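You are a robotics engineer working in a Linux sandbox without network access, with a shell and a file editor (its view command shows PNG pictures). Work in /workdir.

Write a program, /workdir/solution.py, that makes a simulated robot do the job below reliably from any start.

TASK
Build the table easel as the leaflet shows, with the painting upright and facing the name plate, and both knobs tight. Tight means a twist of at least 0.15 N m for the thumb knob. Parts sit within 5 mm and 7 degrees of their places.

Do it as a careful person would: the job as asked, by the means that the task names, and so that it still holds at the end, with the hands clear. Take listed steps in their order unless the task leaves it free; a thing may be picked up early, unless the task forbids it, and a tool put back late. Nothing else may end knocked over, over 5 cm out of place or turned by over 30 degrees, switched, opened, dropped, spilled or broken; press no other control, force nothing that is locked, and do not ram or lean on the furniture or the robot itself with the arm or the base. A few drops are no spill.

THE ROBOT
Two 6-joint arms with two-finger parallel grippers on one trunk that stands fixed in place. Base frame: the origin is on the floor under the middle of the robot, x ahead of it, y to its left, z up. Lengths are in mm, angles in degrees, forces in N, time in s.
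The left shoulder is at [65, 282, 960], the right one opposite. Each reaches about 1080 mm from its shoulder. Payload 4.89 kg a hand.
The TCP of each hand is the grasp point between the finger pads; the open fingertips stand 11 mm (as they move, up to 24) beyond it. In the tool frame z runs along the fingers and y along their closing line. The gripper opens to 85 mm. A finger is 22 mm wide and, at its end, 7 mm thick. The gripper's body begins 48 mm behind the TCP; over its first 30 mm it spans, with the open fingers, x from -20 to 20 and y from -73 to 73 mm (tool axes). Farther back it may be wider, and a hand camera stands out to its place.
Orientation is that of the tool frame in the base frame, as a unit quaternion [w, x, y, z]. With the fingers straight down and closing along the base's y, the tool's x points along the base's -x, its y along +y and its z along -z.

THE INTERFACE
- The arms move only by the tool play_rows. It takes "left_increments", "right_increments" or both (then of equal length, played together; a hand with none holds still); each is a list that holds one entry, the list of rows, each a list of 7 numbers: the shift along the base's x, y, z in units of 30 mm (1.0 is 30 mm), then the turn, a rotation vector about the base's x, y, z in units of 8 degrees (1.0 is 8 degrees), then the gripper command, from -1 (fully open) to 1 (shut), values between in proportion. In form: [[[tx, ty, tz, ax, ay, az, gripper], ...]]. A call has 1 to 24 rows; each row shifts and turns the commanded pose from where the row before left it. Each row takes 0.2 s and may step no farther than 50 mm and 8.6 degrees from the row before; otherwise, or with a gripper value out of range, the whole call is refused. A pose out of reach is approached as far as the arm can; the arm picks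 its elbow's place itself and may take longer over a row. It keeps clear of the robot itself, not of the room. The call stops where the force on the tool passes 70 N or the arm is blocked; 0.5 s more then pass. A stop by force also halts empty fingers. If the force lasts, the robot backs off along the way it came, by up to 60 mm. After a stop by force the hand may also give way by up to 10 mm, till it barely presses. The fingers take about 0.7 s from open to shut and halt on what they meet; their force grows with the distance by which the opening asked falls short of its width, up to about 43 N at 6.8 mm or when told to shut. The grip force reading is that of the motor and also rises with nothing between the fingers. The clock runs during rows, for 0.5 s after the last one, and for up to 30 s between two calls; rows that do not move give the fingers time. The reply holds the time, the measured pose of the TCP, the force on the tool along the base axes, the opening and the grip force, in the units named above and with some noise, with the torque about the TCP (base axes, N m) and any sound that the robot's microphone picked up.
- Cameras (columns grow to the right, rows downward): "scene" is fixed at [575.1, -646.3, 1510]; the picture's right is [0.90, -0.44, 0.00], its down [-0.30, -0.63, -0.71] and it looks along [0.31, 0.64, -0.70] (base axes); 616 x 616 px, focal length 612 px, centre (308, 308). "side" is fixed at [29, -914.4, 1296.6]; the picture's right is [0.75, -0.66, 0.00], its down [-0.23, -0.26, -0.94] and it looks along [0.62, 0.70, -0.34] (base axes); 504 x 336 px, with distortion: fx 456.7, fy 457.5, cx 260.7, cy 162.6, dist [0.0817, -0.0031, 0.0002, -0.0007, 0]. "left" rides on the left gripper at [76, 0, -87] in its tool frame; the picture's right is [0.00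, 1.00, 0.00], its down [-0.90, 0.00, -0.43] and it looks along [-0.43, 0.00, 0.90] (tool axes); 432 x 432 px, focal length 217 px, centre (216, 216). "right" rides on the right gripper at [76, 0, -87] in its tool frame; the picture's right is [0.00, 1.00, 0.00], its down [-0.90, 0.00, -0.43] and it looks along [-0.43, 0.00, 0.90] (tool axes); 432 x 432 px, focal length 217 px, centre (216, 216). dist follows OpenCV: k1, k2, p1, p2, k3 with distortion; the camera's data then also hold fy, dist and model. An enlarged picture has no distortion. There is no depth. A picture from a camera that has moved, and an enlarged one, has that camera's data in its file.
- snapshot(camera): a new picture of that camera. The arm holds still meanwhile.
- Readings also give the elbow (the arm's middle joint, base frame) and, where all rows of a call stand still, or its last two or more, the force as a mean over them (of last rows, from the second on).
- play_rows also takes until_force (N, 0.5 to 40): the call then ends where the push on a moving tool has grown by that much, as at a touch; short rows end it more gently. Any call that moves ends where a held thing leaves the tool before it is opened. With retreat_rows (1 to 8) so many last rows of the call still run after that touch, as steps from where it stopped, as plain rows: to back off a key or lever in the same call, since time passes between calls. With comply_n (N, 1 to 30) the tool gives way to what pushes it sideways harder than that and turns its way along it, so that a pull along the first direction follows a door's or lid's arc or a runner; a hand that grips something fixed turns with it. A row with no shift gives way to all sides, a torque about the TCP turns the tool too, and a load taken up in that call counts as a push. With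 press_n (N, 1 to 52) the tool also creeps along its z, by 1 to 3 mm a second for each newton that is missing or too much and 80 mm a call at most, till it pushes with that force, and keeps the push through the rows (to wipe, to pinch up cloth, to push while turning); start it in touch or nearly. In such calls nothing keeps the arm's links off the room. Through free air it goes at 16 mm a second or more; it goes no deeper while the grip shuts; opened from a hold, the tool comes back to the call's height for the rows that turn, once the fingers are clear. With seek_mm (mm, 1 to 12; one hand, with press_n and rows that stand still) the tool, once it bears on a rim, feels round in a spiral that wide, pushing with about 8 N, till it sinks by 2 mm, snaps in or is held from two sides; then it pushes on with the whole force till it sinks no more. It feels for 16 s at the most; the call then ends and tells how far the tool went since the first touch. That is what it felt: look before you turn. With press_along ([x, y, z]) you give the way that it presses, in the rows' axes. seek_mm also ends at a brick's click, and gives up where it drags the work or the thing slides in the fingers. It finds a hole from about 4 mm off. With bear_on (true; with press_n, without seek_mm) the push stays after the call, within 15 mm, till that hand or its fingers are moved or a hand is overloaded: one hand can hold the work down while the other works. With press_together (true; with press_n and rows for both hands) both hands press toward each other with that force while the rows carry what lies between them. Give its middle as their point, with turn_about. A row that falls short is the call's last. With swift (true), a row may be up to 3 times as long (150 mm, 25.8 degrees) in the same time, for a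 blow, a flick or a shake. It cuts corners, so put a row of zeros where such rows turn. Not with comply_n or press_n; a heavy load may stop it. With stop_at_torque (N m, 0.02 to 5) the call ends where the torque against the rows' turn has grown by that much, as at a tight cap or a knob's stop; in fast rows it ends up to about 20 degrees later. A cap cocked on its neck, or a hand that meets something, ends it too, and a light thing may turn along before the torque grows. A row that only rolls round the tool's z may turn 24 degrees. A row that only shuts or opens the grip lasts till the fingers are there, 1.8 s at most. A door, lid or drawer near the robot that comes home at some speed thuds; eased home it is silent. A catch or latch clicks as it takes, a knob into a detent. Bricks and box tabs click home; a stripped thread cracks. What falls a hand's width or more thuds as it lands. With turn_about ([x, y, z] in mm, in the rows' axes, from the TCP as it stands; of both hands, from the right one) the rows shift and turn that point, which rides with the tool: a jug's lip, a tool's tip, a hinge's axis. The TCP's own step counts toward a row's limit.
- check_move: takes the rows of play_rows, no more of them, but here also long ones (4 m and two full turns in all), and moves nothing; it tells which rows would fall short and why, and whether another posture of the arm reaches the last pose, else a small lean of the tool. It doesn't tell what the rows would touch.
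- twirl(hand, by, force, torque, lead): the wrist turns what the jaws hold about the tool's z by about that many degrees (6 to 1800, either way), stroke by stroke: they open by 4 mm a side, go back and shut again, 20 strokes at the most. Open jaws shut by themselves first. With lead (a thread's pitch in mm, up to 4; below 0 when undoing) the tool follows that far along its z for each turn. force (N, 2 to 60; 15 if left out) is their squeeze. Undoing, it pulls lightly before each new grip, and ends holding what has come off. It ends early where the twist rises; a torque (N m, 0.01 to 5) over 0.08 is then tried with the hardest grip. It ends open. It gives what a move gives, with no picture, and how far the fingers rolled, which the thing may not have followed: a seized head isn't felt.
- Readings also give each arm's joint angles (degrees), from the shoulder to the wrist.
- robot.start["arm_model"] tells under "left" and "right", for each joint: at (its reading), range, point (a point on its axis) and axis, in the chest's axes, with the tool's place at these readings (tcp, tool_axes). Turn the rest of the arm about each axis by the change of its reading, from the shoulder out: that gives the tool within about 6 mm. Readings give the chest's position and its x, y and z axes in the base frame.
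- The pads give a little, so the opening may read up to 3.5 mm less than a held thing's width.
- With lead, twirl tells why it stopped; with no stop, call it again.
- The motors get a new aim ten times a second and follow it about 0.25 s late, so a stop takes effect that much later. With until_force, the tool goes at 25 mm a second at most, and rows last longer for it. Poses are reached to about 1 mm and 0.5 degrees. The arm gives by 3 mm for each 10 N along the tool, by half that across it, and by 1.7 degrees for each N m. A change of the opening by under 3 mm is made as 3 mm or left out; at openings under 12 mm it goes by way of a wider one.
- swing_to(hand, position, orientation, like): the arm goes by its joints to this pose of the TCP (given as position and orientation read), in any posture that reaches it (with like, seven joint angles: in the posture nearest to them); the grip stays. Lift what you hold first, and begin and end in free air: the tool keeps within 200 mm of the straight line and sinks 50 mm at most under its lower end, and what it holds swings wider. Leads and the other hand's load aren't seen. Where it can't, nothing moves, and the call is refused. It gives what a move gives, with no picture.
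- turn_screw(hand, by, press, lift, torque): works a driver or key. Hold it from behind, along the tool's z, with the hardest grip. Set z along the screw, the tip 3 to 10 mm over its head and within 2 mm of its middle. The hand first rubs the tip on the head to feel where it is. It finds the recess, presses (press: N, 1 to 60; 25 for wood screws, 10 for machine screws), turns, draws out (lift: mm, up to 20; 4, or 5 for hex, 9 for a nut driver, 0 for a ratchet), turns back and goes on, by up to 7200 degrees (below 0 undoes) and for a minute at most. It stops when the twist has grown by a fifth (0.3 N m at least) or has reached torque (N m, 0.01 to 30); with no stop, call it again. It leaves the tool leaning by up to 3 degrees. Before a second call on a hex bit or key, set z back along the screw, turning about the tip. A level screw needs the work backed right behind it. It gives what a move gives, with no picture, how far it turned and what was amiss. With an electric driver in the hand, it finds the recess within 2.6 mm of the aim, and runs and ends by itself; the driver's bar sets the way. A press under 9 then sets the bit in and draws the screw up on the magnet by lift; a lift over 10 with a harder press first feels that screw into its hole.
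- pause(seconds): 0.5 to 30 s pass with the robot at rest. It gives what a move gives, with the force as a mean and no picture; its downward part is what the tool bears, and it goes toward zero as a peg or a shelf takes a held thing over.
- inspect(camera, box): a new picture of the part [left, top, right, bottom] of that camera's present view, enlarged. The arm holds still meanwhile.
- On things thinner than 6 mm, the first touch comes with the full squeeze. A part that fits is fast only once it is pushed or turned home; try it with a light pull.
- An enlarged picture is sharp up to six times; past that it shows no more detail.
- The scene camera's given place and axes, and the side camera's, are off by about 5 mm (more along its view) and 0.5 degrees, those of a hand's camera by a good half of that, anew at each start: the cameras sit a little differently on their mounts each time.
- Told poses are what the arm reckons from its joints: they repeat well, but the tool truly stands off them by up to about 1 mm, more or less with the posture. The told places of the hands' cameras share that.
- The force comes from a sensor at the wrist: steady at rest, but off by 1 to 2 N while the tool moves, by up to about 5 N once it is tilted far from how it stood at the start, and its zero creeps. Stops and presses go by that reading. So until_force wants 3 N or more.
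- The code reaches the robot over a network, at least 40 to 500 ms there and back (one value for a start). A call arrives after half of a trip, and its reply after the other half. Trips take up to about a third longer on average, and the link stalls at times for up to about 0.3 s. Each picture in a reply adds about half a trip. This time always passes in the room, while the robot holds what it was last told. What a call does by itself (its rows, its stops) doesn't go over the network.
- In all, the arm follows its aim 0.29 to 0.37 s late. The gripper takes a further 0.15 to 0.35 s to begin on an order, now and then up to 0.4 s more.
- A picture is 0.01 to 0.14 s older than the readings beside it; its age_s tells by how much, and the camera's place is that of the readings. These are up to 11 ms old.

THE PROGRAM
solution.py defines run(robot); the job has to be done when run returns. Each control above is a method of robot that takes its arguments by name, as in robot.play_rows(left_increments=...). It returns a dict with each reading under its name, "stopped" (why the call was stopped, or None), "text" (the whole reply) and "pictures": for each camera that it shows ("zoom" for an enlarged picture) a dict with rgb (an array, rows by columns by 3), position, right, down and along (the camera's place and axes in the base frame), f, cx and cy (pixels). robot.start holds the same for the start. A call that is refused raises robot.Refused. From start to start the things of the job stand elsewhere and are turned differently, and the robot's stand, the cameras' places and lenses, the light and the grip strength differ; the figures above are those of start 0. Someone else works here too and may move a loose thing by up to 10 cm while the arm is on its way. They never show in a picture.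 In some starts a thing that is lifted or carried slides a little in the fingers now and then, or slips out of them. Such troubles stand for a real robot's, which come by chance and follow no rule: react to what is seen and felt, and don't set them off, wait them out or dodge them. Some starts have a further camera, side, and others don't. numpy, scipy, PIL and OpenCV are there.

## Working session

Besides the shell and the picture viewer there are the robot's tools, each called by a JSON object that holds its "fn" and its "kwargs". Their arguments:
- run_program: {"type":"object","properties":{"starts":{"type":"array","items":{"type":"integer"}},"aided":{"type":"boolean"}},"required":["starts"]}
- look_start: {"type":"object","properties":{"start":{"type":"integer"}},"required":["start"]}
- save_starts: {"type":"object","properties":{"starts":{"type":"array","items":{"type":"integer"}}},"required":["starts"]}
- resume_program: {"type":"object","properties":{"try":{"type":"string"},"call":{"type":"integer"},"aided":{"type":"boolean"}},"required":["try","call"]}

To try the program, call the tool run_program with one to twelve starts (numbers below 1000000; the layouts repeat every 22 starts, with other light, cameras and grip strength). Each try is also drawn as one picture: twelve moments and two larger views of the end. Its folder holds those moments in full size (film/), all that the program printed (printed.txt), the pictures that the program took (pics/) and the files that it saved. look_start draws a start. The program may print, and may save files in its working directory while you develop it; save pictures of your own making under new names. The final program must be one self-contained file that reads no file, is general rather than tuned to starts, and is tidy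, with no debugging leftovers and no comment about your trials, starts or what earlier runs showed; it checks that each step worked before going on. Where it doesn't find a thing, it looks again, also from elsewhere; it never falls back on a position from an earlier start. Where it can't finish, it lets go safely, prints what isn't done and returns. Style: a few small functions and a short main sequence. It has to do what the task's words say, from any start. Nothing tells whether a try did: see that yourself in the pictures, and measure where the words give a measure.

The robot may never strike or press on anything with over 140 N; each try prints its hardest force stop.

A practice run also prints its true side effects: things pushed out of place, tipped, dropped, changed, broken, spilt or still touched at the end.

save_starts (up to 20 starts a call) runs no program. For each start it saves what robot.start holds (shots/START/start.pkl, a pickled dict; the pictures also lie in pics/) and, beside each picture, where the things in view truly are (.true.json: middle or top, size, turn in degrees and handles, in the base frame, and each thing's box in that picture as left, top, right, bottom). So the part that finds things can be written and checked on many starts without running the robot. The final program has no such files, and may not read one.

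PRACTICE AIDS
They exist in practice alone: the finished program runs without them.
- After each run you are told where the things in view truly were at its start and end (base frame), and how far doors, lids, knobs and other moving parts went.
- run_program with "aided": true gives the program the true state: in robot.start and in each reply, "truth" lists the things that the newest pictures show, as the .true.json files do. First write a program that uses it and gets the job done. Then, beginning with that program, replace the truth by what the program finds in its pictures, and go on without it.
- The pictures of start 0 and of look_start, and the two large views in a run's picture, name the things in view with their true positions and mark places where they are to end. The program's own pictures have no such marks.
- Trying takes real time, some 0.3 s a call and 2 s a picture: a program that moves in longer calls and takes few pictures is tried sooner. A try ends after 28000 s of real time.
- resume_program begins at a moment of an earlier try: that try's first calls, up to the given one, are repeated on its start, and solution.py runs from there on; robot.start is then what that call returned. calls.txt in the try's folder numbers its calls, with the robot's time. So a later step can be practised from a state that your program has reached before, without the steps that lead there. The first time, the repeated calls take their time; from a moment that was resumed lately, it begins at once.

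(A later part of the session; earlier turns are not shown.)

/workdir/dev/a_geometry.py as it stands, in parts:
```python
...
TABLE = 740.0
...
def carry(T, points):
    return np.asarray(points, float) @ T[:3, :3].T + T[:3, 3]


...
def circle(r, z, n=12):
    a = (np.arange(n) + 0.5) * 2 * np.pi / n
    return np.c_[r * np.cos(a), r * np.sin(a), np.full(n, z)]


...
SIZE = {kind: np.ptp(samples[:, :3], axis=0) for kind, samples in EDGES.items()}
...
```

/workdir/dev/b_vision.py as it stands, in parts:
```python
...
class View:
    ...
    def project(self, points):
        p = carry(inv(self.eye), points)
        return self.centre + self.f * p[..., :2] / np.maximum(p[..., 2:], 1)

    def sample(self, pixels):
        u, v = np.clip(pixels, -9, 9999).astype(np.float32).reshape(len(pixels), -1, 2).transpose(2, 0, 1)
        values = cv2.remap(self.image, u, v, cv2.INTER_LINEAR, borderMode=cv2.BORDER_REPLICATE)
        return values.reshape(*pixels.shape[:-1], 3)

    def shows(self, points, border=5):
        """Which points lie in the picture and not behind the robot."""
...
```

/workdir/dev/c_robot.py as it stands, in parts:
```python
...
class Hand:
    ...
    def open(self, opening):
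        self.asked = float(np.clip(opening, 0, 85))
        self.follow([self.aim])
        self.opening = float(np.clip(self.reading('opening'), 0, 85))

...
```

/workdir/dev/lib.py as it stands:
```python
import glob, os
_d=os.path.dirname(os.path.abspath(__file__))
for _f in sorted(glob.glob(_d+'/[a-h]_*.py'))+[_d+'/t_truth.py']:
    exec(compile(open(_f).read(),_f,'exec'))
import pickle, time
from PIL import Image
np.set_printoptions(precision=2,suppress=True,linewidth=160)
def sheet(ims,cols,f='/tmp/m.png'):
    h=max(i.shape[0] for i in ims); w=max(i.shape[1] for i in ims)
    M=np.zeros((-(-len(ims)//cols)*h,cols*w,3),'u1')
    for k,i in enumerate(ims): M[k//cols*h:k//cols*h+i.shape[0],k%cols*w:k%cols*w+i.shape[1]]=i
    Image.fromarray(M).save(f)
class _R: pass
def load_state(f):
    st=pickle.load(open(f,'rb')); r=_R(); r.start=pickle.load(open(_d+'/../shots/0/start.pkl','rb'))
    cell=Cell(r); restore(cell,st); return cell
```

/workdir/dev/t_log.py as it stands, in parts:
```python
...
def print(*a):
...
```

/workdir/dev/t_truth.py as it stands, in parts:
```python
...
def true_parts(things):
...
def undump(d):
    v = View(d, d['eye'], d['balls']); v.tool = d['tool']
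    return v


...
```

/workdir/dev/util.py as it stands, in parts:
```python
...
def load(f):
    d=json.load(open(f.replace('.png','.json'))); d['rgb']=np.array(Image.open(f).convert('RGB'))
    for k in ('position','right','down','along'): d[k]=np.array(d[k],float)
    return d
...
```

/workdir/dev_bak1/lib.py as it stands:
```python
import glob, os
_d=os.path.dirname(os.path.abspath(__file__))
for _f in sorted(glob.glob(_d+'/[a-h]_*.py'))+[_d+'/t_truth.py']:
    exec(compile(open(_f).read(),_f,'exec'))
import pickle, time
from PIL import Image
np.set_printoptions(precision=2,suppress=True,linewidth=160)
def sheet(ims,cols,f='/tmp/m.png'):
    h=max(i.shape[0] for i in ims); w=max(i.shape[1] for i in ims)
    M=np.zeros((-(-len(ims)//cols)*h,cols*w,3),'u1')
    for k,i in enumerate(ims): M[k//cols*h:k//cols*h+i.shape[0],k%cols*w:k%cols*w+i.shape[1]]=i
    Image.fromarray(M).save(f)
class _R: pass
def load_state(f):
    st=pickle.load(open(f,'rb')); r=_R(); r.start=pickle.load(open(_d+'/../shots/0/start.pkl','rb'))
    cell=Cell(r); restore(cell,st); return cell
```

{"fn": "run_program", "kwargs": {"starts": [44,23,46,25,48,30,34,35,14,16,18,19], "aided": true}}

```text
start 44: the program ran to its end; ended at 26 s after 17 calls; force stops 0; side effects: none; picture: runs/015_start44/film.png
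truly, at the start (base frame, mm): easel base middle [882.0, 116.0, 755.0], turned 172.0 degrees; easel post middle [880.0, 378.0, 839.0], turned -78.0 degrees; collar middle [870.0, 474.0, 750.0], turned -88.0 degrees; easel post middle [903.0, 271.0, 839.0], turned -78.0 degrees; collar middle [1027.0, 270.0, 750.0], turned 158.0 degrees; easel ledge middle [695.0, 127.0, 749.0], turned -77.0 degrees; panel painting middle [789.0, -150.0, 791.0], turned -114.0 degrees; clamp bar middle [676.0, 407.0, 748.0], turned 75.0 degrees; top rail middle [805.0, -345.0, 746.0], turned 9.0 degrees; sun crest middle [892.0, 325.0, 787.0], turned -78.0 degrees; stamped name plate middle [725.0, -122.0, 765.0], turned -114.0 degrees; thumb knob middle [937.0, -51.0, 750.0], turned -79.0 degrees; thumb knob middle [633.0, -197.0, 750.0], turned -1.0 degrees; panel block middle [757.0, -136.0, 749.0], turned -114.0 degrees; post block middle [892.0, 325.0, 753.0], turned -78.0 degrees
truly, at the end (base frame, mm): easel base middle [882.0, 116.0, 755.0], turned 172.0 degrees; easel post middle [880.0, 378.0, 839.0], turned -78.0 degrees; collar middle [870.0, 474.0, 750.0], turned -88.0 degrees; easel post middle [903.0, 271.0, 839.0], turned -78.0 degrees; collar middle [1027.0, 270.0, 750.0], turned 158.0 degrees; easel ledge middle [695.0, 127.0, 749.0], turned -77.0 degrees; panel painting middle [789.0, -150.0, 791.0], turned -114.0 degrees; clamp bar middle [676.0, 407.0, 748.0], turned 75.0 degrees; top rail middle [805.0, -345.0, 746.0], turned 9.0 degrees; sun crest middle [892.0, 325.0, 787.0], turned -78.0 degrees; stamped name plate middle [725.0, -122.0, 765.0], turned -114.0 degrees; thumb knob middle [937.0, -51.0, 750.0], turned -79.0 degrees; thumb knob middle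 [633.0, -197.0, 750.0], turned -1.0 degrees; panel block middle [757.0, -136.0, 749.0], turned -114.0 degrees

start 23: the program ran to its end; ended at 24 s after 17 calls; force stops 0; side effects: none; picture: runs/015_start23/film.png
truly, at the start (base frame, mm): easel base middle [864.0, 183.0, 755.0], turned 180.0 degrees; easel post middle [876.0, 416.0, 839.0], turned -85.0 degrees; collar middle [956.0, 352.0, 750.0], turned 113.0 degrees; easel post middle [886.0, 307.0, 839.0], turned -85.0 degrees; collar middle [721.0, 305.0, 750.0], turned 60.0 degrees; easel ledge middle [696.0, 137.0, 749.0], turned -88.0 degrees; panel painting middle [894.0, -77.0, 791.0], turned -79.0 degrees; clamp bar middle [686.0, 487.0, 748.0], turned 80.0 degrees; top rail middle [632.0, 127.0, 746.0], turned 92.0 degrees; sun crest middle [881.0, 361.0, 787.0], turned -85.0 degrees; stamped name plate middle [826.0, -90.0, 765.0], turned -79.0 degrees; thumb knob middle [700.0, -38.0, 750.0], turned -98.0 degrees; thumb knob middle [884.0, -252.0, 750.0], turned -74.0 degrees; panel block middle [860.0, -83.0, 749.0], turned -79.0 degrees; post block middle [881.0, 361.0, 753.0], turned -85.0 degrees; leaflet middle [1076.0, -131.0, 873.0], turned -88.0 degrees
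truly, at the end (base frame, mm): easel base middle [864.0, 183.0, 755.0], turned 180.0 degrees; easel post middle [876.0, 416.0, 839.0], turned -85.0 degrees; collar middle [956.0, 352.0, 750.0], turned 113.0 degrees; easel post middle [886.0, 307.0, 839.0], turned -85.0 degrees; collar middle [721.0, 305.0, 750.0], turned 60.0 degrees; easel ledge middle [696.0, 137.0, 749.0], turned -88.0 degrees; panel painting middle [894.0, -77.0, 791.0], turned -79.0 degrees; clamp bar middle [686.0, 487.0, 748.0], turned 80.0 degrees; top rail middle [632.0, 127.0, 746.0], turned 92.0 degrees; sun crest middle [881.0, 361.0, 787.0], turned -85.0 degrees; stamped name plate middle [826.0, -90.0, 765.0], turned -79.0 degrees; thumb knob middle [700.0, -38.0, 750.0], turned -98.0 degrees; thumb knob middle [884.0, -252.0, 750.0], turned -74.0 degrees; panel block middle [860.0, -83.0, 749.0], turned -79.0 degrees; leaflet middle [1076.0, -131.0, 873.0], turned -88.0 degrees

start 46: the program ran to its end; ended at 24 s after 17 calls; force stops 0; side effects: none; picture: runs/015_start46/film.png
truly, at the start (base frame, mm): easel base middle [846.0, 145.0, 755.0], turned -52.0 degrees; easel post middle [980.0, 457.0, 839.0], turned -104.0 degrees; collar middle [701.0, 347.0, 750.0], turned -126.0 degrees; easel post middle [954.0, 350.0, 839.0], turned -104.0 degrees; collar middle [619.0, 174.0, 750.0], turned 65.0 degrees; easel ledge middle [686.0, 170.0, 749.0], turned -95.0 degrees; panel painting middle [857.0, -151.0, 791.0], turned -116.0 degrees; clamp bar middle [810.0, 491.0, 748.0], turned 86.0 degrees; top rail middle [666.0, -136.0, 746.0], turned 107.0 degrees; sun crest middle [967.0, 404.0, 787.0], turned -104.0 degrees; stamped name plate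 middle [794.0, -121.0, 765.0], turned -116.0 degrees; thumb knob middle [987.0, -85.0, 750.0], turned -134.0 degrees; thumb knob middle [821.0, -312.0, 750.0], turned 45.0 degrees; post block middle [967.0, 404.0, 753.0], turned -104.0 degrees
truly, at the end (base frame, mm): easel base middle [846.0, 145.0, 755.0], turned -52.0 degrees; easel post middle [980.0, 457.0, 839.0], turned -104.0 degrees; collar middle [701.0, 347.0, 750.0], turned -126.0 degrees; easel post middle [954.0, 350.0, 839.0], turned -104.0 degrees; collar middle [619.0, 174.0, 750.0], turned 65.0 degrees; easel ledge middle [686.0, 170.0, 749.0], turned -95.0 degrees; panel painting middle [857.0, -151.0, 791.0], turned -116.0 degrees; clamp bar middle [810.0, 491.0, 748.0], turned 86.0 degrees; top rail middle [666.0, -136.0, 746.0], turned 107.0 degrees; sun crest middle [967.0, 404.0, 787.0], turned -104.0 degrees; stamped name plate middle [794.0, -121.0, 765.0], turned -116.0 degrees; thumb knob middle [987.0, -85.0, 750.0], turned -134.0 degrees; thumb knob middle [821.0, -312.0, 750.0], turned 45.0 degrees; panel block middle [826.0, -136.0, 749.0], turned -116.0 degrees

start 25: the program ran to its end; ended at 23 s after 17 calls; force stops 0; side effects: none; picture: runs/015_start25/film.png
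truly, at the start (base frame, mm): easel base middle [811.0, 48.0, 755.0], turned -77.0 degrees; easel post middle [911.0, 403.0, 839.0], turned -96.0 degrees; collar middle [713.0, 397.0, 750.0], turned -68.0 degrees; easel post middle [899.0, 294.0, 839.0], turned -96.0 degrees; collar middle [700.0, 260.0, 750.0], turned -85.0 degrees; easel ledge middle [1006.0, -1.0, 749.0], turned 100.0 degrees; panel painting middle [895.0, -189.0, 791.0], turned -90.0 degrees; clamp bar middle [825.0, 488.0, 748.0], turned 8.0 degrees; top rail middle [732.0, -206.0, 746.0], turned 110.0 degrees; sun crest middle [905.0, 348.0, 787.0], turned -96.0 degrees; stamped name plate middle [825.0, -189.0, 765.0], turned -90.0 degrees; thumb knob middle [969.0, -283.0, 750.0], turned 154.0 degrees; thumb knob middle [683.0, -399.0, 750.0], turned 11.0 degrees; panel block middle [860.0, -189.0, 749.0], turned -90.0 degrees; post block middle [905.0, 348.0, 753.0], turned -96.0 degrees
truly, at the end (base frame, mm): easel base middle [811.0, 48.0, 755.0], turned -77.0 degrees; easel post middle [911.0, 403.0, 839.0], turned -96.0 degrees; collar middle [713.0, 397.0, 750.0], turned -68.0 degrees; easel post middle [899.0, 294.0, 839.0], turned -96.0 degrees; collar middle [700.0, 260.0, 750.0], turned -85.0 degrees; easel ledge middle [1006.0, -1.0, 749.0], turned 100.0 degrees; panel painting middle [895.0, -189.0, 791.0], turned -90.0 degrees; clamp bar middle [825.0, 488.0, 748.0], turned 8.0 degrees; top rail middle [732.0, -206.0, 746.0], turned 110.0 degrees; sun crest middle [905.0, 348.0, 787.0], turned -96.0 degrees; stamped name plate middle [825.0, -189.0, 765.0], turned -90.0 degrees; thumb knob middle [969.0, -283.0, 750.0], turned 154.0 degrees; thumb knob middle [683.0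, -399.0, 750.0], turned 11.0 degrees; panel block middle [860.0, -189.0, 749.0], turned -90.0 degrees

start 48: the program ran to its end; ended at 22 s after 17 calls; force stops 0; side effects: none; picture: runs/015_start48/film.png
truly, at the start (base frame, mm): easel base middle [916.0, 110.0, 755.0], turned 101.0 degrees; easel post middle [833.0, 411.0, 839.0], turned -75.0 degrees; collar middle [947.0, 480.0, 750.0], turned 148.0 degrees; easel post middle [861.0, 305.0, 839.0], turned -75.0 degrees; collar middle [953.0, 353.0, 750.0], turned -22.0 degrees; easel ledge middle [751.0, 100.0, 749.0], turned -107.0 degrees; panel painting middle [866.0, -118.0, 791.0], turned -62.0 degrees; clamp bar middle [692.0, 345.0, 748.0], turned 114.0 degrees; top rail middle [680.0, -212.0, 746.0], turned 98.0 degrees; sun crest middle [847.0, 358.0, 787.0], turned -75.0 degrees; stamped name plate middle [804.0, -151.0, 765.0], turned -62.0 degrees; thumb knob middle [988.0, -136.0, 750.0], turned -94.0 degrees; thumb knob middle [833.0, -302.0, 750.0], turned 171.0 degrees; panel block middle [835.0, -135.0, 749.0], turned -62.0 degrees
truly, at the end (base frame, mm): easel base middle [916.0, 110.0, 755.0], turned 101.0 degrees; easel post middle [833.0, 411.0, 839.0], turned -75.0 degrees; collar middle [947.0, 480.0, 750.0], turned 148.0 degrees; easel post middle [861.0, 305.0, 839.0], turned -75.0 degrees; collar middle [953.0, 353.0, 750.0], turned -22.0 degrees; easel ledge middle [751.0, 100.0, 749.0], turned -107.0 degrees; panel painting middle [866.0, -118.0, 791.0], turned -62.0 degrees; clamp bar middle [692.0, 345.0, 748.0], turned 114.0 degrees; top rail middle [680.0, -212.0, 746.0], turned 98.0 degrees; sun crest middle [847.0, 358.0, 787.0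], turned -75.0 degrees; stamped name plate middle [804.0, -151.0, 765.0], turned -62.0 degrees; thumb knob middle [988.0, -136.0, 750.0], turned -94.0 degrees; thumb knob middle [833.0, -302.0, 750.0], turned 171.0 degrees; panel block middle [835.0, -135.0, 749.0], turned -62.0 degrees

start 30: the program ran to its end; ended at 26 s after 17 calls; force stops 0; side effects: none; picture: runs/015_start30/film.png
truly, at the start (base frame, mm): easel base middle [884.0, 94.0, 755.0], turned -159.0 degrees; easel post middle [871.0, 381.0, 839.0], turned -68.0 degrees; collar middle [621.0, 164.0, 750.0], turned -175.0 degrees; easel post middle [913.0, 279.0, 839.0], turned -68.0 degrees; collar middle [766.0, 312.0, 750.0], turned -168.0 degrees; easel ledge middle [683.0, -10.0, 749.0], turned -95.0 degrees; panel painting middle [898.0, -227.0, 791.0], turned -96.0 degrees; clamp bar middle [701.0, 331.0, 748.0], turned -93.0 degrees; top rail middle [667.0, -347.0, 746.0], turned -116.0 degrees; sun crest middle [892.0, 330.0, 787.0], turned -68.0 degrees; stamped name plate middle [829.0, -220.0, 765.0], turned -96.0 degrees; thumb knob middle [859.0, -46.0, 750.0], turned -12.0 degrees; thumb knob middle [643.0, -202.0, 750.0], turned 88.0 degrees; panel block middle [863.0, -223.0, 749.0], turned -96.0 degrees; post block middle [892.0, 330.0, 753.0], turned -68.0 degrees
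truly, at the end (base frame, mm): easel base middle [884.0, 94.0, 755.0], turned -159.0 degrees; easel post middle [871.0, 381.0, 839.0], turned -68.0 degrees; collar middle [621.0, 164.0, 750.0], turned -175.0 degrees; easel post middle [913.0, 279.0, 839.0], turned -68.0 degrees; collar middle [766.0, 312.0, 750.0], turned -168.0 degrees; easel ledge middle [683.0, -10.0, 749.0], turned -95.0 degrees; panel painting middle [898.0, -227.0, 791.0], turned -96.0 degrees; clamp bar middle [701.0, 331.0, 748.0], turned -93.0 degrees; top rail middle [667.0, -347.0, 746.0], turned -116.0 degrees; sun crest middle [892.0, 330.0, 787.0], turned -68.0 degrees; stamped name plate middle [829.0, -220.0, 765.0], turned -96.0 degrees; thumb knob middle [859.0, -46.0, 750.0], turned -12.0 degrees; thumb knob middle [643.0, -202.0, 750.0], turned 88.0 degrees; panel block middle [863.0, -223.0, 749.0], turned -96.0 degrees

start 34: the program ran to its end; ended at 22 s after 17 calls; force stops 0; side effects: none; picture: runs/015_start34/film.png
truly, at the start (base frame, mm): easel base middle [826.0, 41.0, 755.0], turned -109.0 degrees; easel post middle [913.0, 383.0, 839.0], turned -98.0 degrees; collar middle [953.0, -64.0, 750.0], turned 58.0 degrees; easel post middle [898.0, 274.0, 839.0], turned -98.0 degrees; collar middle [683.0, 214.0, 750.0], turned -110.0 degrees; easel ledge middle [695.0, 70.0, 749.0], turned -90.0 degrees; panel painting middle [835.0, -228.0, 791.0], turned -99.0 degrees; clamp bar middle [737.0, 301.0, 748.0], turned -9.0 degrees; top rail middle [651.0, -306.0, 746.0], turned -94.0 degrees; sun crest middle [906.0, 329.0, 787.0], turned -98.0 degrees; stamped name plate middle [765.0, -217.0, 765.0], turned -99.0 degrees; thumb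 knob middle [617.0, -148.0, 750.0], turned -129.0 degrees; thumb knob middle [636.0, 19.0, 750.0], turned 90.0 degrees; panel block middle [800.0, -223.0, 749.0], turned -99.0 degrees; post block middle [906.0, 329.0, 753.0], turned -98.0 degrees
truly, at the end (base frame, mm): easel base middle [826.0, 41.0, 755.0], turned -109.0 degrees; easel post middle [913.0, 383.0, 839.0], turned -98.0 degrees; collar middle [953.0, -64.0, 750.0], turned 58.0 degrees; easel post middle [898.0, 274.0, 839.0], turned -98.0 degrees; collar middle [683.0, 214.0, 750.0], turned -110.0 degrees; easel ledge middle [695.0, 70.0, 749.0], turned -90.0 degrees; panel painting middle [835.0, -228.0, 791.0], turned -99.0 degrees; clamp bar middle [737.0, 301.0, 748.0], turned -9.0 degrees; top rail middle [651.0, -306.0, 746.0], turned -94.0 degrees; sun crest middle [906.0, 329.0, 787.0], turned -98.0 degrees; stamped name plate middle [765.0, -217.0, 765.0], turned -99.0 degrees; thumb knob middle [617.0, -148.0, 750.0], turned -129.0 degrees; thumb knob middle [636.0, 19.0, 750.0], turned 90.0 degrees; panel block middle [800.0, -223.0, 749.0], turned -99.0 degrees

start 35: the program ran to its end; ended at 25 s after 17 calls; force stops 0; side effects: none; picture: runs/015_start35/film.png
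truly, at the start (base frame, mm): easel base middle [841.0, -6.0, 755.0], turned -91.0 degrees; easel post middle [966.0, 363.0, 839.0], turned -116.0 degrees; collar middle [692.0, 250.0, 750.0], turned -63.0 degrees; easel post middle [917.0, 265.0, 839.0], turned -116.0 degrees; collar middle [834.0, 148.0, 750.0], turned -14.0 degrees; easel ledge middle [714.0, 99.0, 749.0], turned 71.0 degrees; panel painting middle [846.0, -283.0, 791.0], turned -71.0 degrees; clamp bar middle [743.0, 402.0, 748.0], turned -26.0 degrees; top rail middle [696.0, -188.0, 746.0], turned -95.0 degrees; sun crest middle [942.0, 314.0, 787.0], turned -116.0 degrees; stamped name plate middle [780.0, -306.0, 765.0], turned -71.0 degrees; thumb knob middle [941.0, -183.0, 750.0], turned 144.0 degrees; thumb knob middle [646.0, -338.0, 750.0], turned -46.0 degrees; panel block middle [813.0, -295.0, 749.0], turned -71.0 degrees; post block middle [942.0, 314.0, 753.0], turned -116.0 degrees
truly, at the end (base frame, mm): easel base middle [841.0, -6.0, 755.0], turned -91.0 degrees; easel post middle [966.0, 363.0, 839.0], turned -116.0 degrees; collar middle [692.0, 250.0, 750.0], turned -63.0 degrees; easel post middle [917.0, 265.0, 839.0], turned -116.0 degrees; collar middle [834.0, 148.0, 750.0], turned -14.0 degrees; easel ledge middle [714.0, 99.0, 749.0], turned 71.0 degrees; panel painting middle [846.0, -283.0, 791.0], turned -71.0 degrees; clamp bar middle [743.0, 402.0, 748.0], turned -26.0 degrees; top rail middle [696.0, -188.0, 746.0], turned -95.0 degrees; sun crest middle [942.0, 314.0, 787.0], turned -116.0 degrees; stamped name plate middle [780.0, -306.0, 765.0], turned -71.0 degrees; thumb knob middle [941.0, -183.0, 750.0], turned 144.0 degrees; thumb knob middle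 [646.0, -338.0, 750.0], turned -46.0 degrees; panel block middle [813.0, -295.0, 749.0], turned -71.0 degrees

start 14: the program ran to its end; ended at 24 s after 17 calls; force stops 0; side effects: none; picture: runs/015_start14/film.png
truly, at the start (base frame, mm): easel base middle [803.0, 2.0, 755.0], turned -91.0 degrees; easel post middle [903.0, 307.0, 839.0], turned -98.0 degrees; collar middle [655.0, -142.0, 750.0], turned -136.0 degrees; easel post middle [888.0, 199.0, 839.0], turned -98.0 degrees; collar middle [687.0, 33.0, 750.0], turned 180.0 degrees; easel ledge middle [976.0, -22.0, 749.0], turned 97.0 degrees; panel painting middle [863.0, -300.0, 791.0], turned -76.0 degrees; clamp bar middle [744.0, 367.0, 748.0], turned 98.0 degrees; top rail middle [701.0, -382.0, 746.0], turned -77.0 degrees; sun crest middle [896.0, 253.0, 787.0], turned -98.0 degrees; stamped name plate middle [795.0, -318.0, 765.0], turned -76.0 degrees; thumb knob middle [904.0, -473.0, 750.0], turned 130.0 degrees; thumb knob middle [967.0, -356.0, 750.0], turned -14.0 degrees; panel block middle [829.0, -309.0, 749.0], turned -76.0 degrees
truly, at the end (base frame, mm): easel base middle [803.0, 2.0, 755.0], turned -91.0 degrees; easel post middle [903.0, 307.0, 839.0], turned -98.0 degrees; collar middle [655.0, -142.0, 750.0], turned -136.0 degrees; easel post middle [888.0, 199.0, 839.0], turned -98.0 degrees; collar middle [687.0, 33.0, 750.0], turned 180.0 degrees; easel ledge middle [976.0, -22.0, 749.0], turned 97.0 degrees; panel painting middle [863.0, -300.0, 791.0], turned -76.0 degrees; clamp bar middle [744.0, 367.0, 748.0], turned 98.0 degrees; top rail middle [701.0, -382.0, 746.0], turned -77.0 degrees; sun crest middle [896.0, 253.0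, 787.0], turned -98.0 degrees; stamped name plate middle [795.0, -318.0, 765.0], turned -76.0 degrees; thumb knob middle [904.0, -473.0, 750.0], turned 130.0 degrees; thumb knob middle [967.0, -356.0, 750.0], turned -14.0 degrees; panel block middle [829.0, -309.0, 749.0], turned -76.0 degrees

start 16: the program ran to its end; ended at 29 s after 17 calls; force stops 0; side effects: none; picture: runs/015_start16/film.png
truly, at the start (base frame, mm): easel base middle [801.0, -109.0, 755.0], turned -95.0 degrees; easel post middle [844.0, 287.0, 839.0], turned -87.0 degrees; collar middle [902.0, 112.0, 750.0], turned 107.0 degrees; easel post middle [850.0, 177.0, 839.0], turned -87.0 degrees; collar middle [928.0, 203.0, 750.0], turned -9.0 degrees; easel ledge middle [948.0, -118.0, 749.0], turned 94.0 degrees; panel painting middle [844.0, -332.0, 791.0], turned -76.0 degrees; clamp bar middle [681.0, 190.0, 748.0], turned -146.0 degrees; top rail middle [670.0, -142.0, 746.0], turned -105.0 degrees; sun crest middle [847.0, 232.0, 787.0], turned -87.0 degrees; stamped name plate middle [776.0, -349.0, 765.0], turned -76.0 degrees; thumb knob middle [869.0, -549.0, 750.0], turned -107.0 degrees; thumb knob middle [926.0, -297.0, 750.0], turned -119.0 degrees; post block middle [847.0, 232.0, 753.0], turned -87.0 degrees; panel block middle [810.0, -341.0, 749.0], turned -76.0 degrees
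truly, at the end (base frame, mm): easel base middle [801.0, -109.0, 755.0], turned -95.0 degrees; easel post middle [844.0, 287.0, 839.0], turned -87.0 degrees; collar middle [902.0, 112.0, 750.0], turned 107.0 degrees; easel post middle [850.0, 177.0, 839.0], turned -87.0 degrees; collar middle [928.0, 203.0, 750.0], turned -9.0 degrees; easel ledge middle [948.0, -118.0, 749.0], turned 94.0 degrees; panel painting middle [844.0, -332.0, 791.0], turned -76.0 degrees; clamp bar middle [681.0, 190.0, 748.0], turned -146.0 degrees; top rail middle [670.0, -142.0, 746.0], turned -105.0 degrees; sun crest middle [847.0, 232.0, 787.0], turned -87.0 degrees; stamped name plate middle [776.0, -349.0, 765.0], turned -76.0 degrees; thumb knob middle [869.0, -549.0, 750.0], turned -107.0 degrees; thumb knob middle [926.0, -297.0, 750.0], turned -119.0 degrees; panel block middle [810.0, -341.0, 749.0], turned -76.0 degrees

start 18: the program ran to its end; ended at 22 s after 17 calls; force stops 0; side effects: none; picture: runs/015_start18/film.png
truly, at the start (base frame, mm): easel base middle [808.0, 30.0, 755.0], turned -3.0 degrees; easel post middle [801.0, 268.0, 839.0], turned -95.0 degrees; collar middle [721.0, 350.0, 750.0], turned 96.0 degrees; easel post middle [792.0, 158.0, 839.0], turned -95.0 degrees; collar middle [904.0, 131.0, 750.0], turned -24.0 degrees; easel ledge middle [625.0, -27.0, 749.0], turned -90.0 degrees; panel painting middle [907.0, -234.0, 791.0], turned -68.0 degrees; clamp bar middle [1058.0, 183.0, 748.0], turned 81.0 degrees; top rail middle [626.0, -311.0, 746.0], turned -98.0 degrees; sun crest middle [797.0, 213.0, 787.0], turned -95.0 degrees; stamped name plate middle [842.0, -260.0, 765.0], turned -68.0 degrees; thumb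 knob middle [740.0, -177.0, 750.0], turned -53.0 degrees; thumb knob middle [733.0, -354.0, 750.0], turned 74.0 degrees; post block middle [797.0, 213.0, 753.0], turned -95.0 degrees
truly, at the end (base frame, mm): easel base middle [808.0, 30.0, 755.0], turned -3.0 degrees; easel post middle [801.0, 268.0, 839.0], turned -95.0 degrees; collar middle [721.0, 350.0, 750.0], turned 96.0 degrees; easel post middle [792.0, 158.0, 839.0], turned -95.0 degrees; collar middle [904.0, 131.0, 750.0], turned -24.0 degrees; easel ledge middle [625.0, -27.0, 749.0], turned -90.0 degrees; panel painting middle [907.0, -234.0, 791.0], turned -68.0 degrees; clamp bar middle [1058.0, 183.0, 748.0], turned 81.0 degrees; top rail middle [626.0, -311.0, 746.0], turned -98.0 degrees; sun crest middle [797.0, 213.0, 787.0], turned -95.0 degrees; stamped name plate middle [842.0, -260.0, 765.0], turned -68.0 degrees; thumb knob middle [740.0, -177.0, 750.0], turned -53.0 degrees; thumb knob middle [733.0, -354.0, 750.0], turned 74.0 degrees; panel block middle [875.0, -247.0, 749.0], turned -68.0 degrees; post block middle [797.0, 213.0, 753.0], turned -95.0 degrees

start 19: the program ran to its end; ended at 23 s after 17 calls; force stops 0; side effects: none; picture: runs/015_start19/film.png
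truly, at the start (base frame, mm): easel base middle [857.0, -40.0, 755.0], turned -5.0 degrees; easel post middle [908.0, 278.0, 839.0], turned -96.0 degrees; collar middle [757.0, 232.0, 750.0], turned -120.0 degrees; easel post middle [896.0, 169.0, 839.0], turned -96.0 degrees; collar middle [822.0, 249.0, 750.0], turned 72.0 degrees; easel ledge middle [675.0, -53.0, 749.0], turned -89.0 degrees; panel painting middle [937.0, -348.0, 791.0], turned -106.0 degrees; clamp bar middle [662.0, 186.0, 748.0], turned 115.0 degrees; top rail middle [662.0, -355.0, 746.0], turned -108.0 degrees; sun crest middle [902.0, 224.0, 787.0], turned -96.0 degrees; stamped name plate middle [870.0, -329.0, 765.0], turned -106.0 degrees; thumb knob middle [871.0, -555.0, 750.0], turned 173.0 degrees; thumb knob middle [779.0, -180.0, 750.0], turned -66.0 degrees; panel block middle [903.0, -339.0, 749.0], turned -106.0 degrees
truly, at the end (base frame, mm): easel base middle [857.0, -40.0, 755.0], turned -5.0 degrees; easel post middle [908.0, 278.0, 839.0], turned -96.0 degrees; collar middle [757.0, 232.0, 750.0], turned -120.0 degrees; easel post middle [896.0, 169.0, 839.0], turned -96.0 degrees; collar middle [822.0, 249.0, 750.0], turned 72.0 degrees; easel ledge middle [675.0, -53.0, 749.0], turned -89.0 degrees; panel painting middle [937.0, -348.0, 791.0], turned -106.0 degrees; clamp bar middle [662.0, 186.0, 748.0], turned 115.0 degrees; top rail middle [662.0, -355.0, 746.0], turned -108.0 degrees; sun crest middle [902.0, 224.0, 787.0], turned -96.0 degrees; stamped name plate middle [870.0, -329.0, 765.0], turned -106.0 degrees; thumb knob middle [871.0, -555.0, 750.0], turned 173.0 degrees; thumb knob middle [779.0, -180.0, 750.0], turned -66.0 degrees
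```

```bash
cd /workdir/dev && cat > o_s.py <<'EOF'
from lib import *
import glob
ims=[]
for s in (44,46,16,18):
    D=pickle.load(open(f'../runs/015_start{s}/data.pkl','rb'))
    if s in (44,46):
        for m in D['mounts']: print(s,m)
    for d in D['survey']: ims.append(d['rgb'][60:,:])
sheet(ims,6)
im=Image.open('/tmp/m.png'); im.resize((im.width*3//4,im.height*3//4),Image.LANCZOS).save('/tmp/m.png')
D=pickle.load(open(f'../runs/015_start23/data.pkl','rb')); print([t for t in D['truth'] if t['name']=='leaflet'])
EOF
python o_s.py
```

```text
44 ('left', array([ 0.11, -0.  ,  0.14,  0.05, -0.09,  0.04]), array([-0.1 ,  0.  ,  0.2 , -0.11, -0.04, -0.  ]))
44 ('left', array([ 0.16, -0.21,  0.19,  0.04, -0.06,  0.05]), array([-0.5 ,  0.  , -0.2 , -0.11, -0.04, -0.  ]))
44 ('left', array([ 0.08, -0.21, -0.09,  0.04, -0.07,  0.05]), array([-0.6 ,  0.1 ,  0.4 , -0.11, -0.04, -0.  ]))
44 ('right', array([-0.15, -0.19, -0.11,  0.03, -0.05, -0.04]), array([ 0.1 , -0.4 ,  0.3 ,  0.11,  0.07,  0.12]))
44 ('right', array([-0.16,  0.09, -0.32, -0.07, -0.04, -0.07]), array([ 0.  ,  0.2 , -0.1 , -0.  ,  0.07,  0.11]))
44 ('right', array([ 0.03, -0.09, -0.03, -0.06, -0.03, -0.07]), array([ 0.1 ,  0.3 , -0.2 , -0.  ,  0.07,  0.11]))
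46 ('left', array([-0.06,  0.  , -0.16,  0.07, -0.03,  0.05]), array([-0.5 ,  0.  , -0.3 ,  0.11, -0.04,  0.  ]))
46 ('left', array([ 0.05,  0.08, -0.34,  0.06, -0.04,  0.04]), array([-0.6 , -0.1 ,  0.2 ,  0.11, -0.04,  0.  ]))
46 ('left', array([-0.28,  0.12, -0.48,  0.05, -0.02,  0.07]), array([-0.1 , -0.4 ,  0.1 ,  0.11, -0.04,  0.  ]))
46 ('right', array([ 0.02,  0.21,  0.09,  0.05, -0.05,  0.05]), array([-0.1 ,  0.  ,  0.  ,  0.11,  0.07,  0.12]))
46 ('right', array([-0.42, -0.16, -0.04, -0.08, -0.02,  0.08]), array([-0.2 ,  0.1 ,  0.1 , -0.  ,  0.07,  0.11]))
46 ('right', array([-0.37,  0.27, -0.1 , -0.03,  0.06,  0.05]), array([-0.4 ,  0.8 ,  0.1 , -0.  ,  0.19,  0.11]))
[{'name': 'leaflet', 'centre': [1076.0, -131.0, 873.0], 'size': [420.0, 193.0, 265.0], 'yaw': -88.0, 'tilt': 0, 'foot_top_z': [740.0, 1005.0]}]
```

View /tmp/m.png

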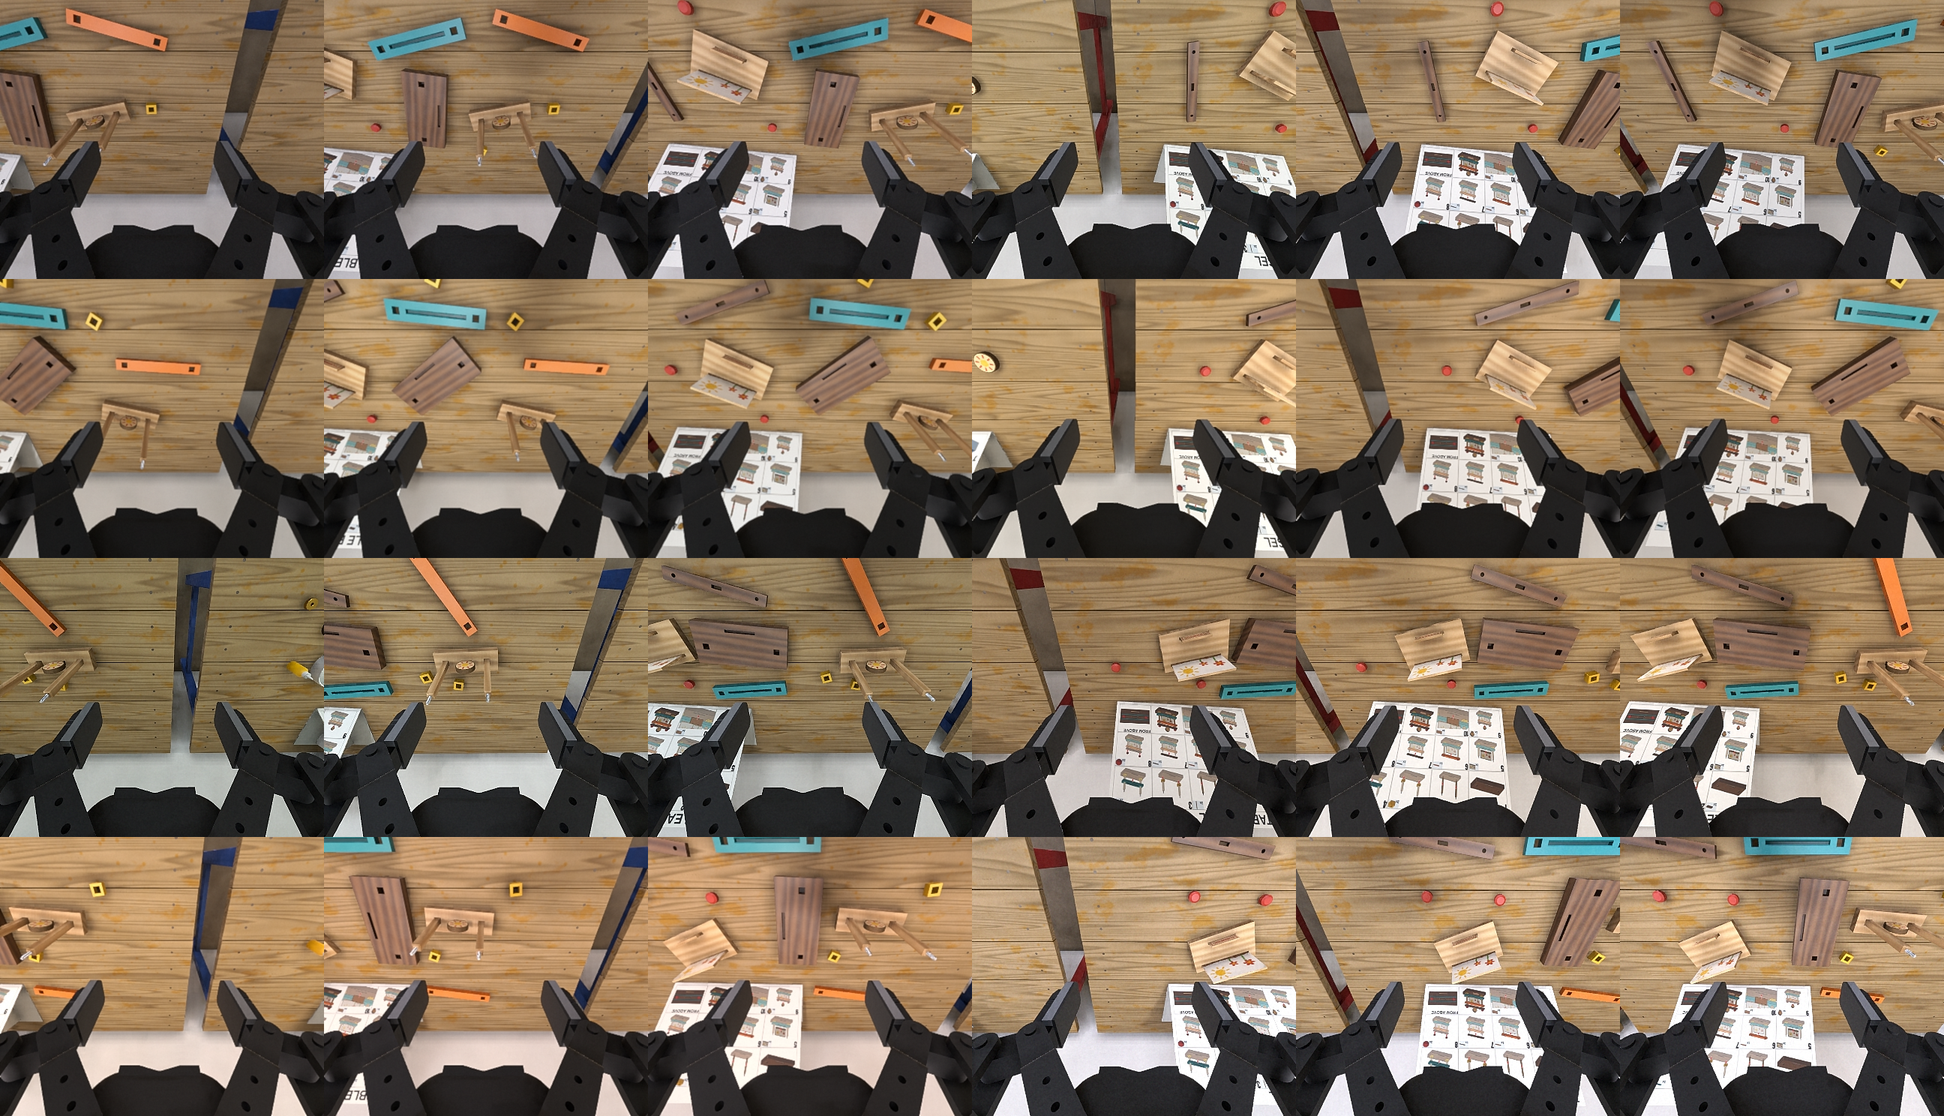

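```bash
cd /workdir/dev && cat > e_find.py <<'EOF'


# ---------------------------------------------------------------- finding the parts

PITCH = 2.5
GRID = np.stack(np.meshgrid(np.arange(520, 1180, PITCH), np.arange(-700, 700, PITCH), indexing='ij'), -1)


class Overhead:
    """The table as seen from straight above, put together from several views."""

    def __init__(self, views):
        self.views, self.weights, self.tints = views, [], []
        coarse = np.dstack([GRID[::4, ::4], np.full(GRID[::4, ::4].shape[:2], TABLE + 15)])
        for view in views:
            shown = cv2.erode(view.shows(coarse.reshape(-1, 3)).reshape(coarse.shape[:2]).astype('u1'), None)
            weight = shown * (400 / norm(coarse - view.eye[:3, 3], axis=2)) ** 4
            self.weights.append(cv2.resize(weight.astype(np.float32), GRID.shape[1::-1]))
            wood = (shown > 0) & (abs(coarse - (800, view.eye[1, 3], 0)) < (160, 300, np.inf)).all(2)
            self.tints.append(np.median(view.sample(view.project(coarse[wood])), axis=0))

    def photo(self, height):
        """Log colours, relative to the table's wood, of what lies at this height."""
        points = np.dstack([GRID, np.full(GRID.shape[:2], TABLE + height)])
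        total = sum(2 * np.log(view.sample(view.project(points)) / tint) * weight[..., None]
                    for view, weight, tint in zip(self.views, self.weights, self.tints))
        return total / (sum(self.weights)[..., None] + 1e-4)
EOF
cat > o_s.py <<'EOF'
from lib import *
import glob
S=(44,23,46,25,48,30,34,35,14,16,18,19); C={}; ims=[]
for s in S:
    D=pickle.load(open(f'../runs/015_start{s}/data.pkl','rb'))
    t=time.time(); O=Overhead([undump(d) for d in D['survey']]); P=true_parts(D['truth'])
    for n,p in P.items():
        if p.kind in ('post','crest','painting','plate'): continue
        ph=O.photo(SIZE[p.kind][2]); lx,ly,_=SIZE[p.kind]
        pts=np.array([(a*lx,b*ly,0) for a in np.linspace(-.3,.3,7) for b in (-.33,.33)]) if p.kind not in('knob','collar') else circle(11.5 if p.kind=='collar' else 5,0,8)
        ij=np.rint((carry(p.T,pts)[:,:2]-GRID[0,0])/PITCH).astype(int); c=ph[ij[:,0],ij[:,1]].mean(0)
        C.setdefault(p.kind,[]).append([c[0]-c[1],c[2]-c[1],c[1]])
    if s in (44,16,18): ims.append(np.clip(np.exp(O.photo(20))*(165,130,85),0,255).astype('u1'))
for k,v in C.items(): print(k,np.mean(v,0),np.std(v,0),np.min(v,0),np.max(v,0))
sheet([cv2.resize(i,None,fx=2,fy=2) for i in ims],1)
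EOF
python o_s.py
```

```text
base [ 0.06  0.12 -0.31] [0.02 0.01 0.03] [ 0.03  0.08 -0.36] [ 0.09  0.14 -0.25]
collar [-0.05 -0.39  0.37] [0.05 0.09 0.06] [-0.13 -0.57  0.22] [ 0.03 -0.21  0.48]
ledge [-0.81  0.34  0.22] [0.08 0.01 0.03] [-0.95  0.32  0.18] [-0.71  0.35  0.28]
bar [ 0.24 -0.14  0.1 ] [0.06 0.06 0.02] [ 0.13 -0.29  0.06] [ 0.32 -0.06  0.14]
rail [ 0.02  0.17 -0.19] [0.01 0.02 0.03] [ 0.    0.15 -0.24] [ 0.05  0.19 -0.15]
knob [ 0.6   0.17 -0.39] [0.08 0.05 0.09] [ 0.44  0.09 -0.51] [ 0.71  0.24 -0.24]
panel block [ 0.01  0.05 -0.11] [0.01 0.02 0.07] [-0.02  0.02 -0.22] [0.03 0.08 0.06]
post block [ 0.05 -0.03 -0.04] [0.01 0.02 0.03] [ 0.04 -0.07 -0.09] [ 0.07 -0.01  0.01]
```

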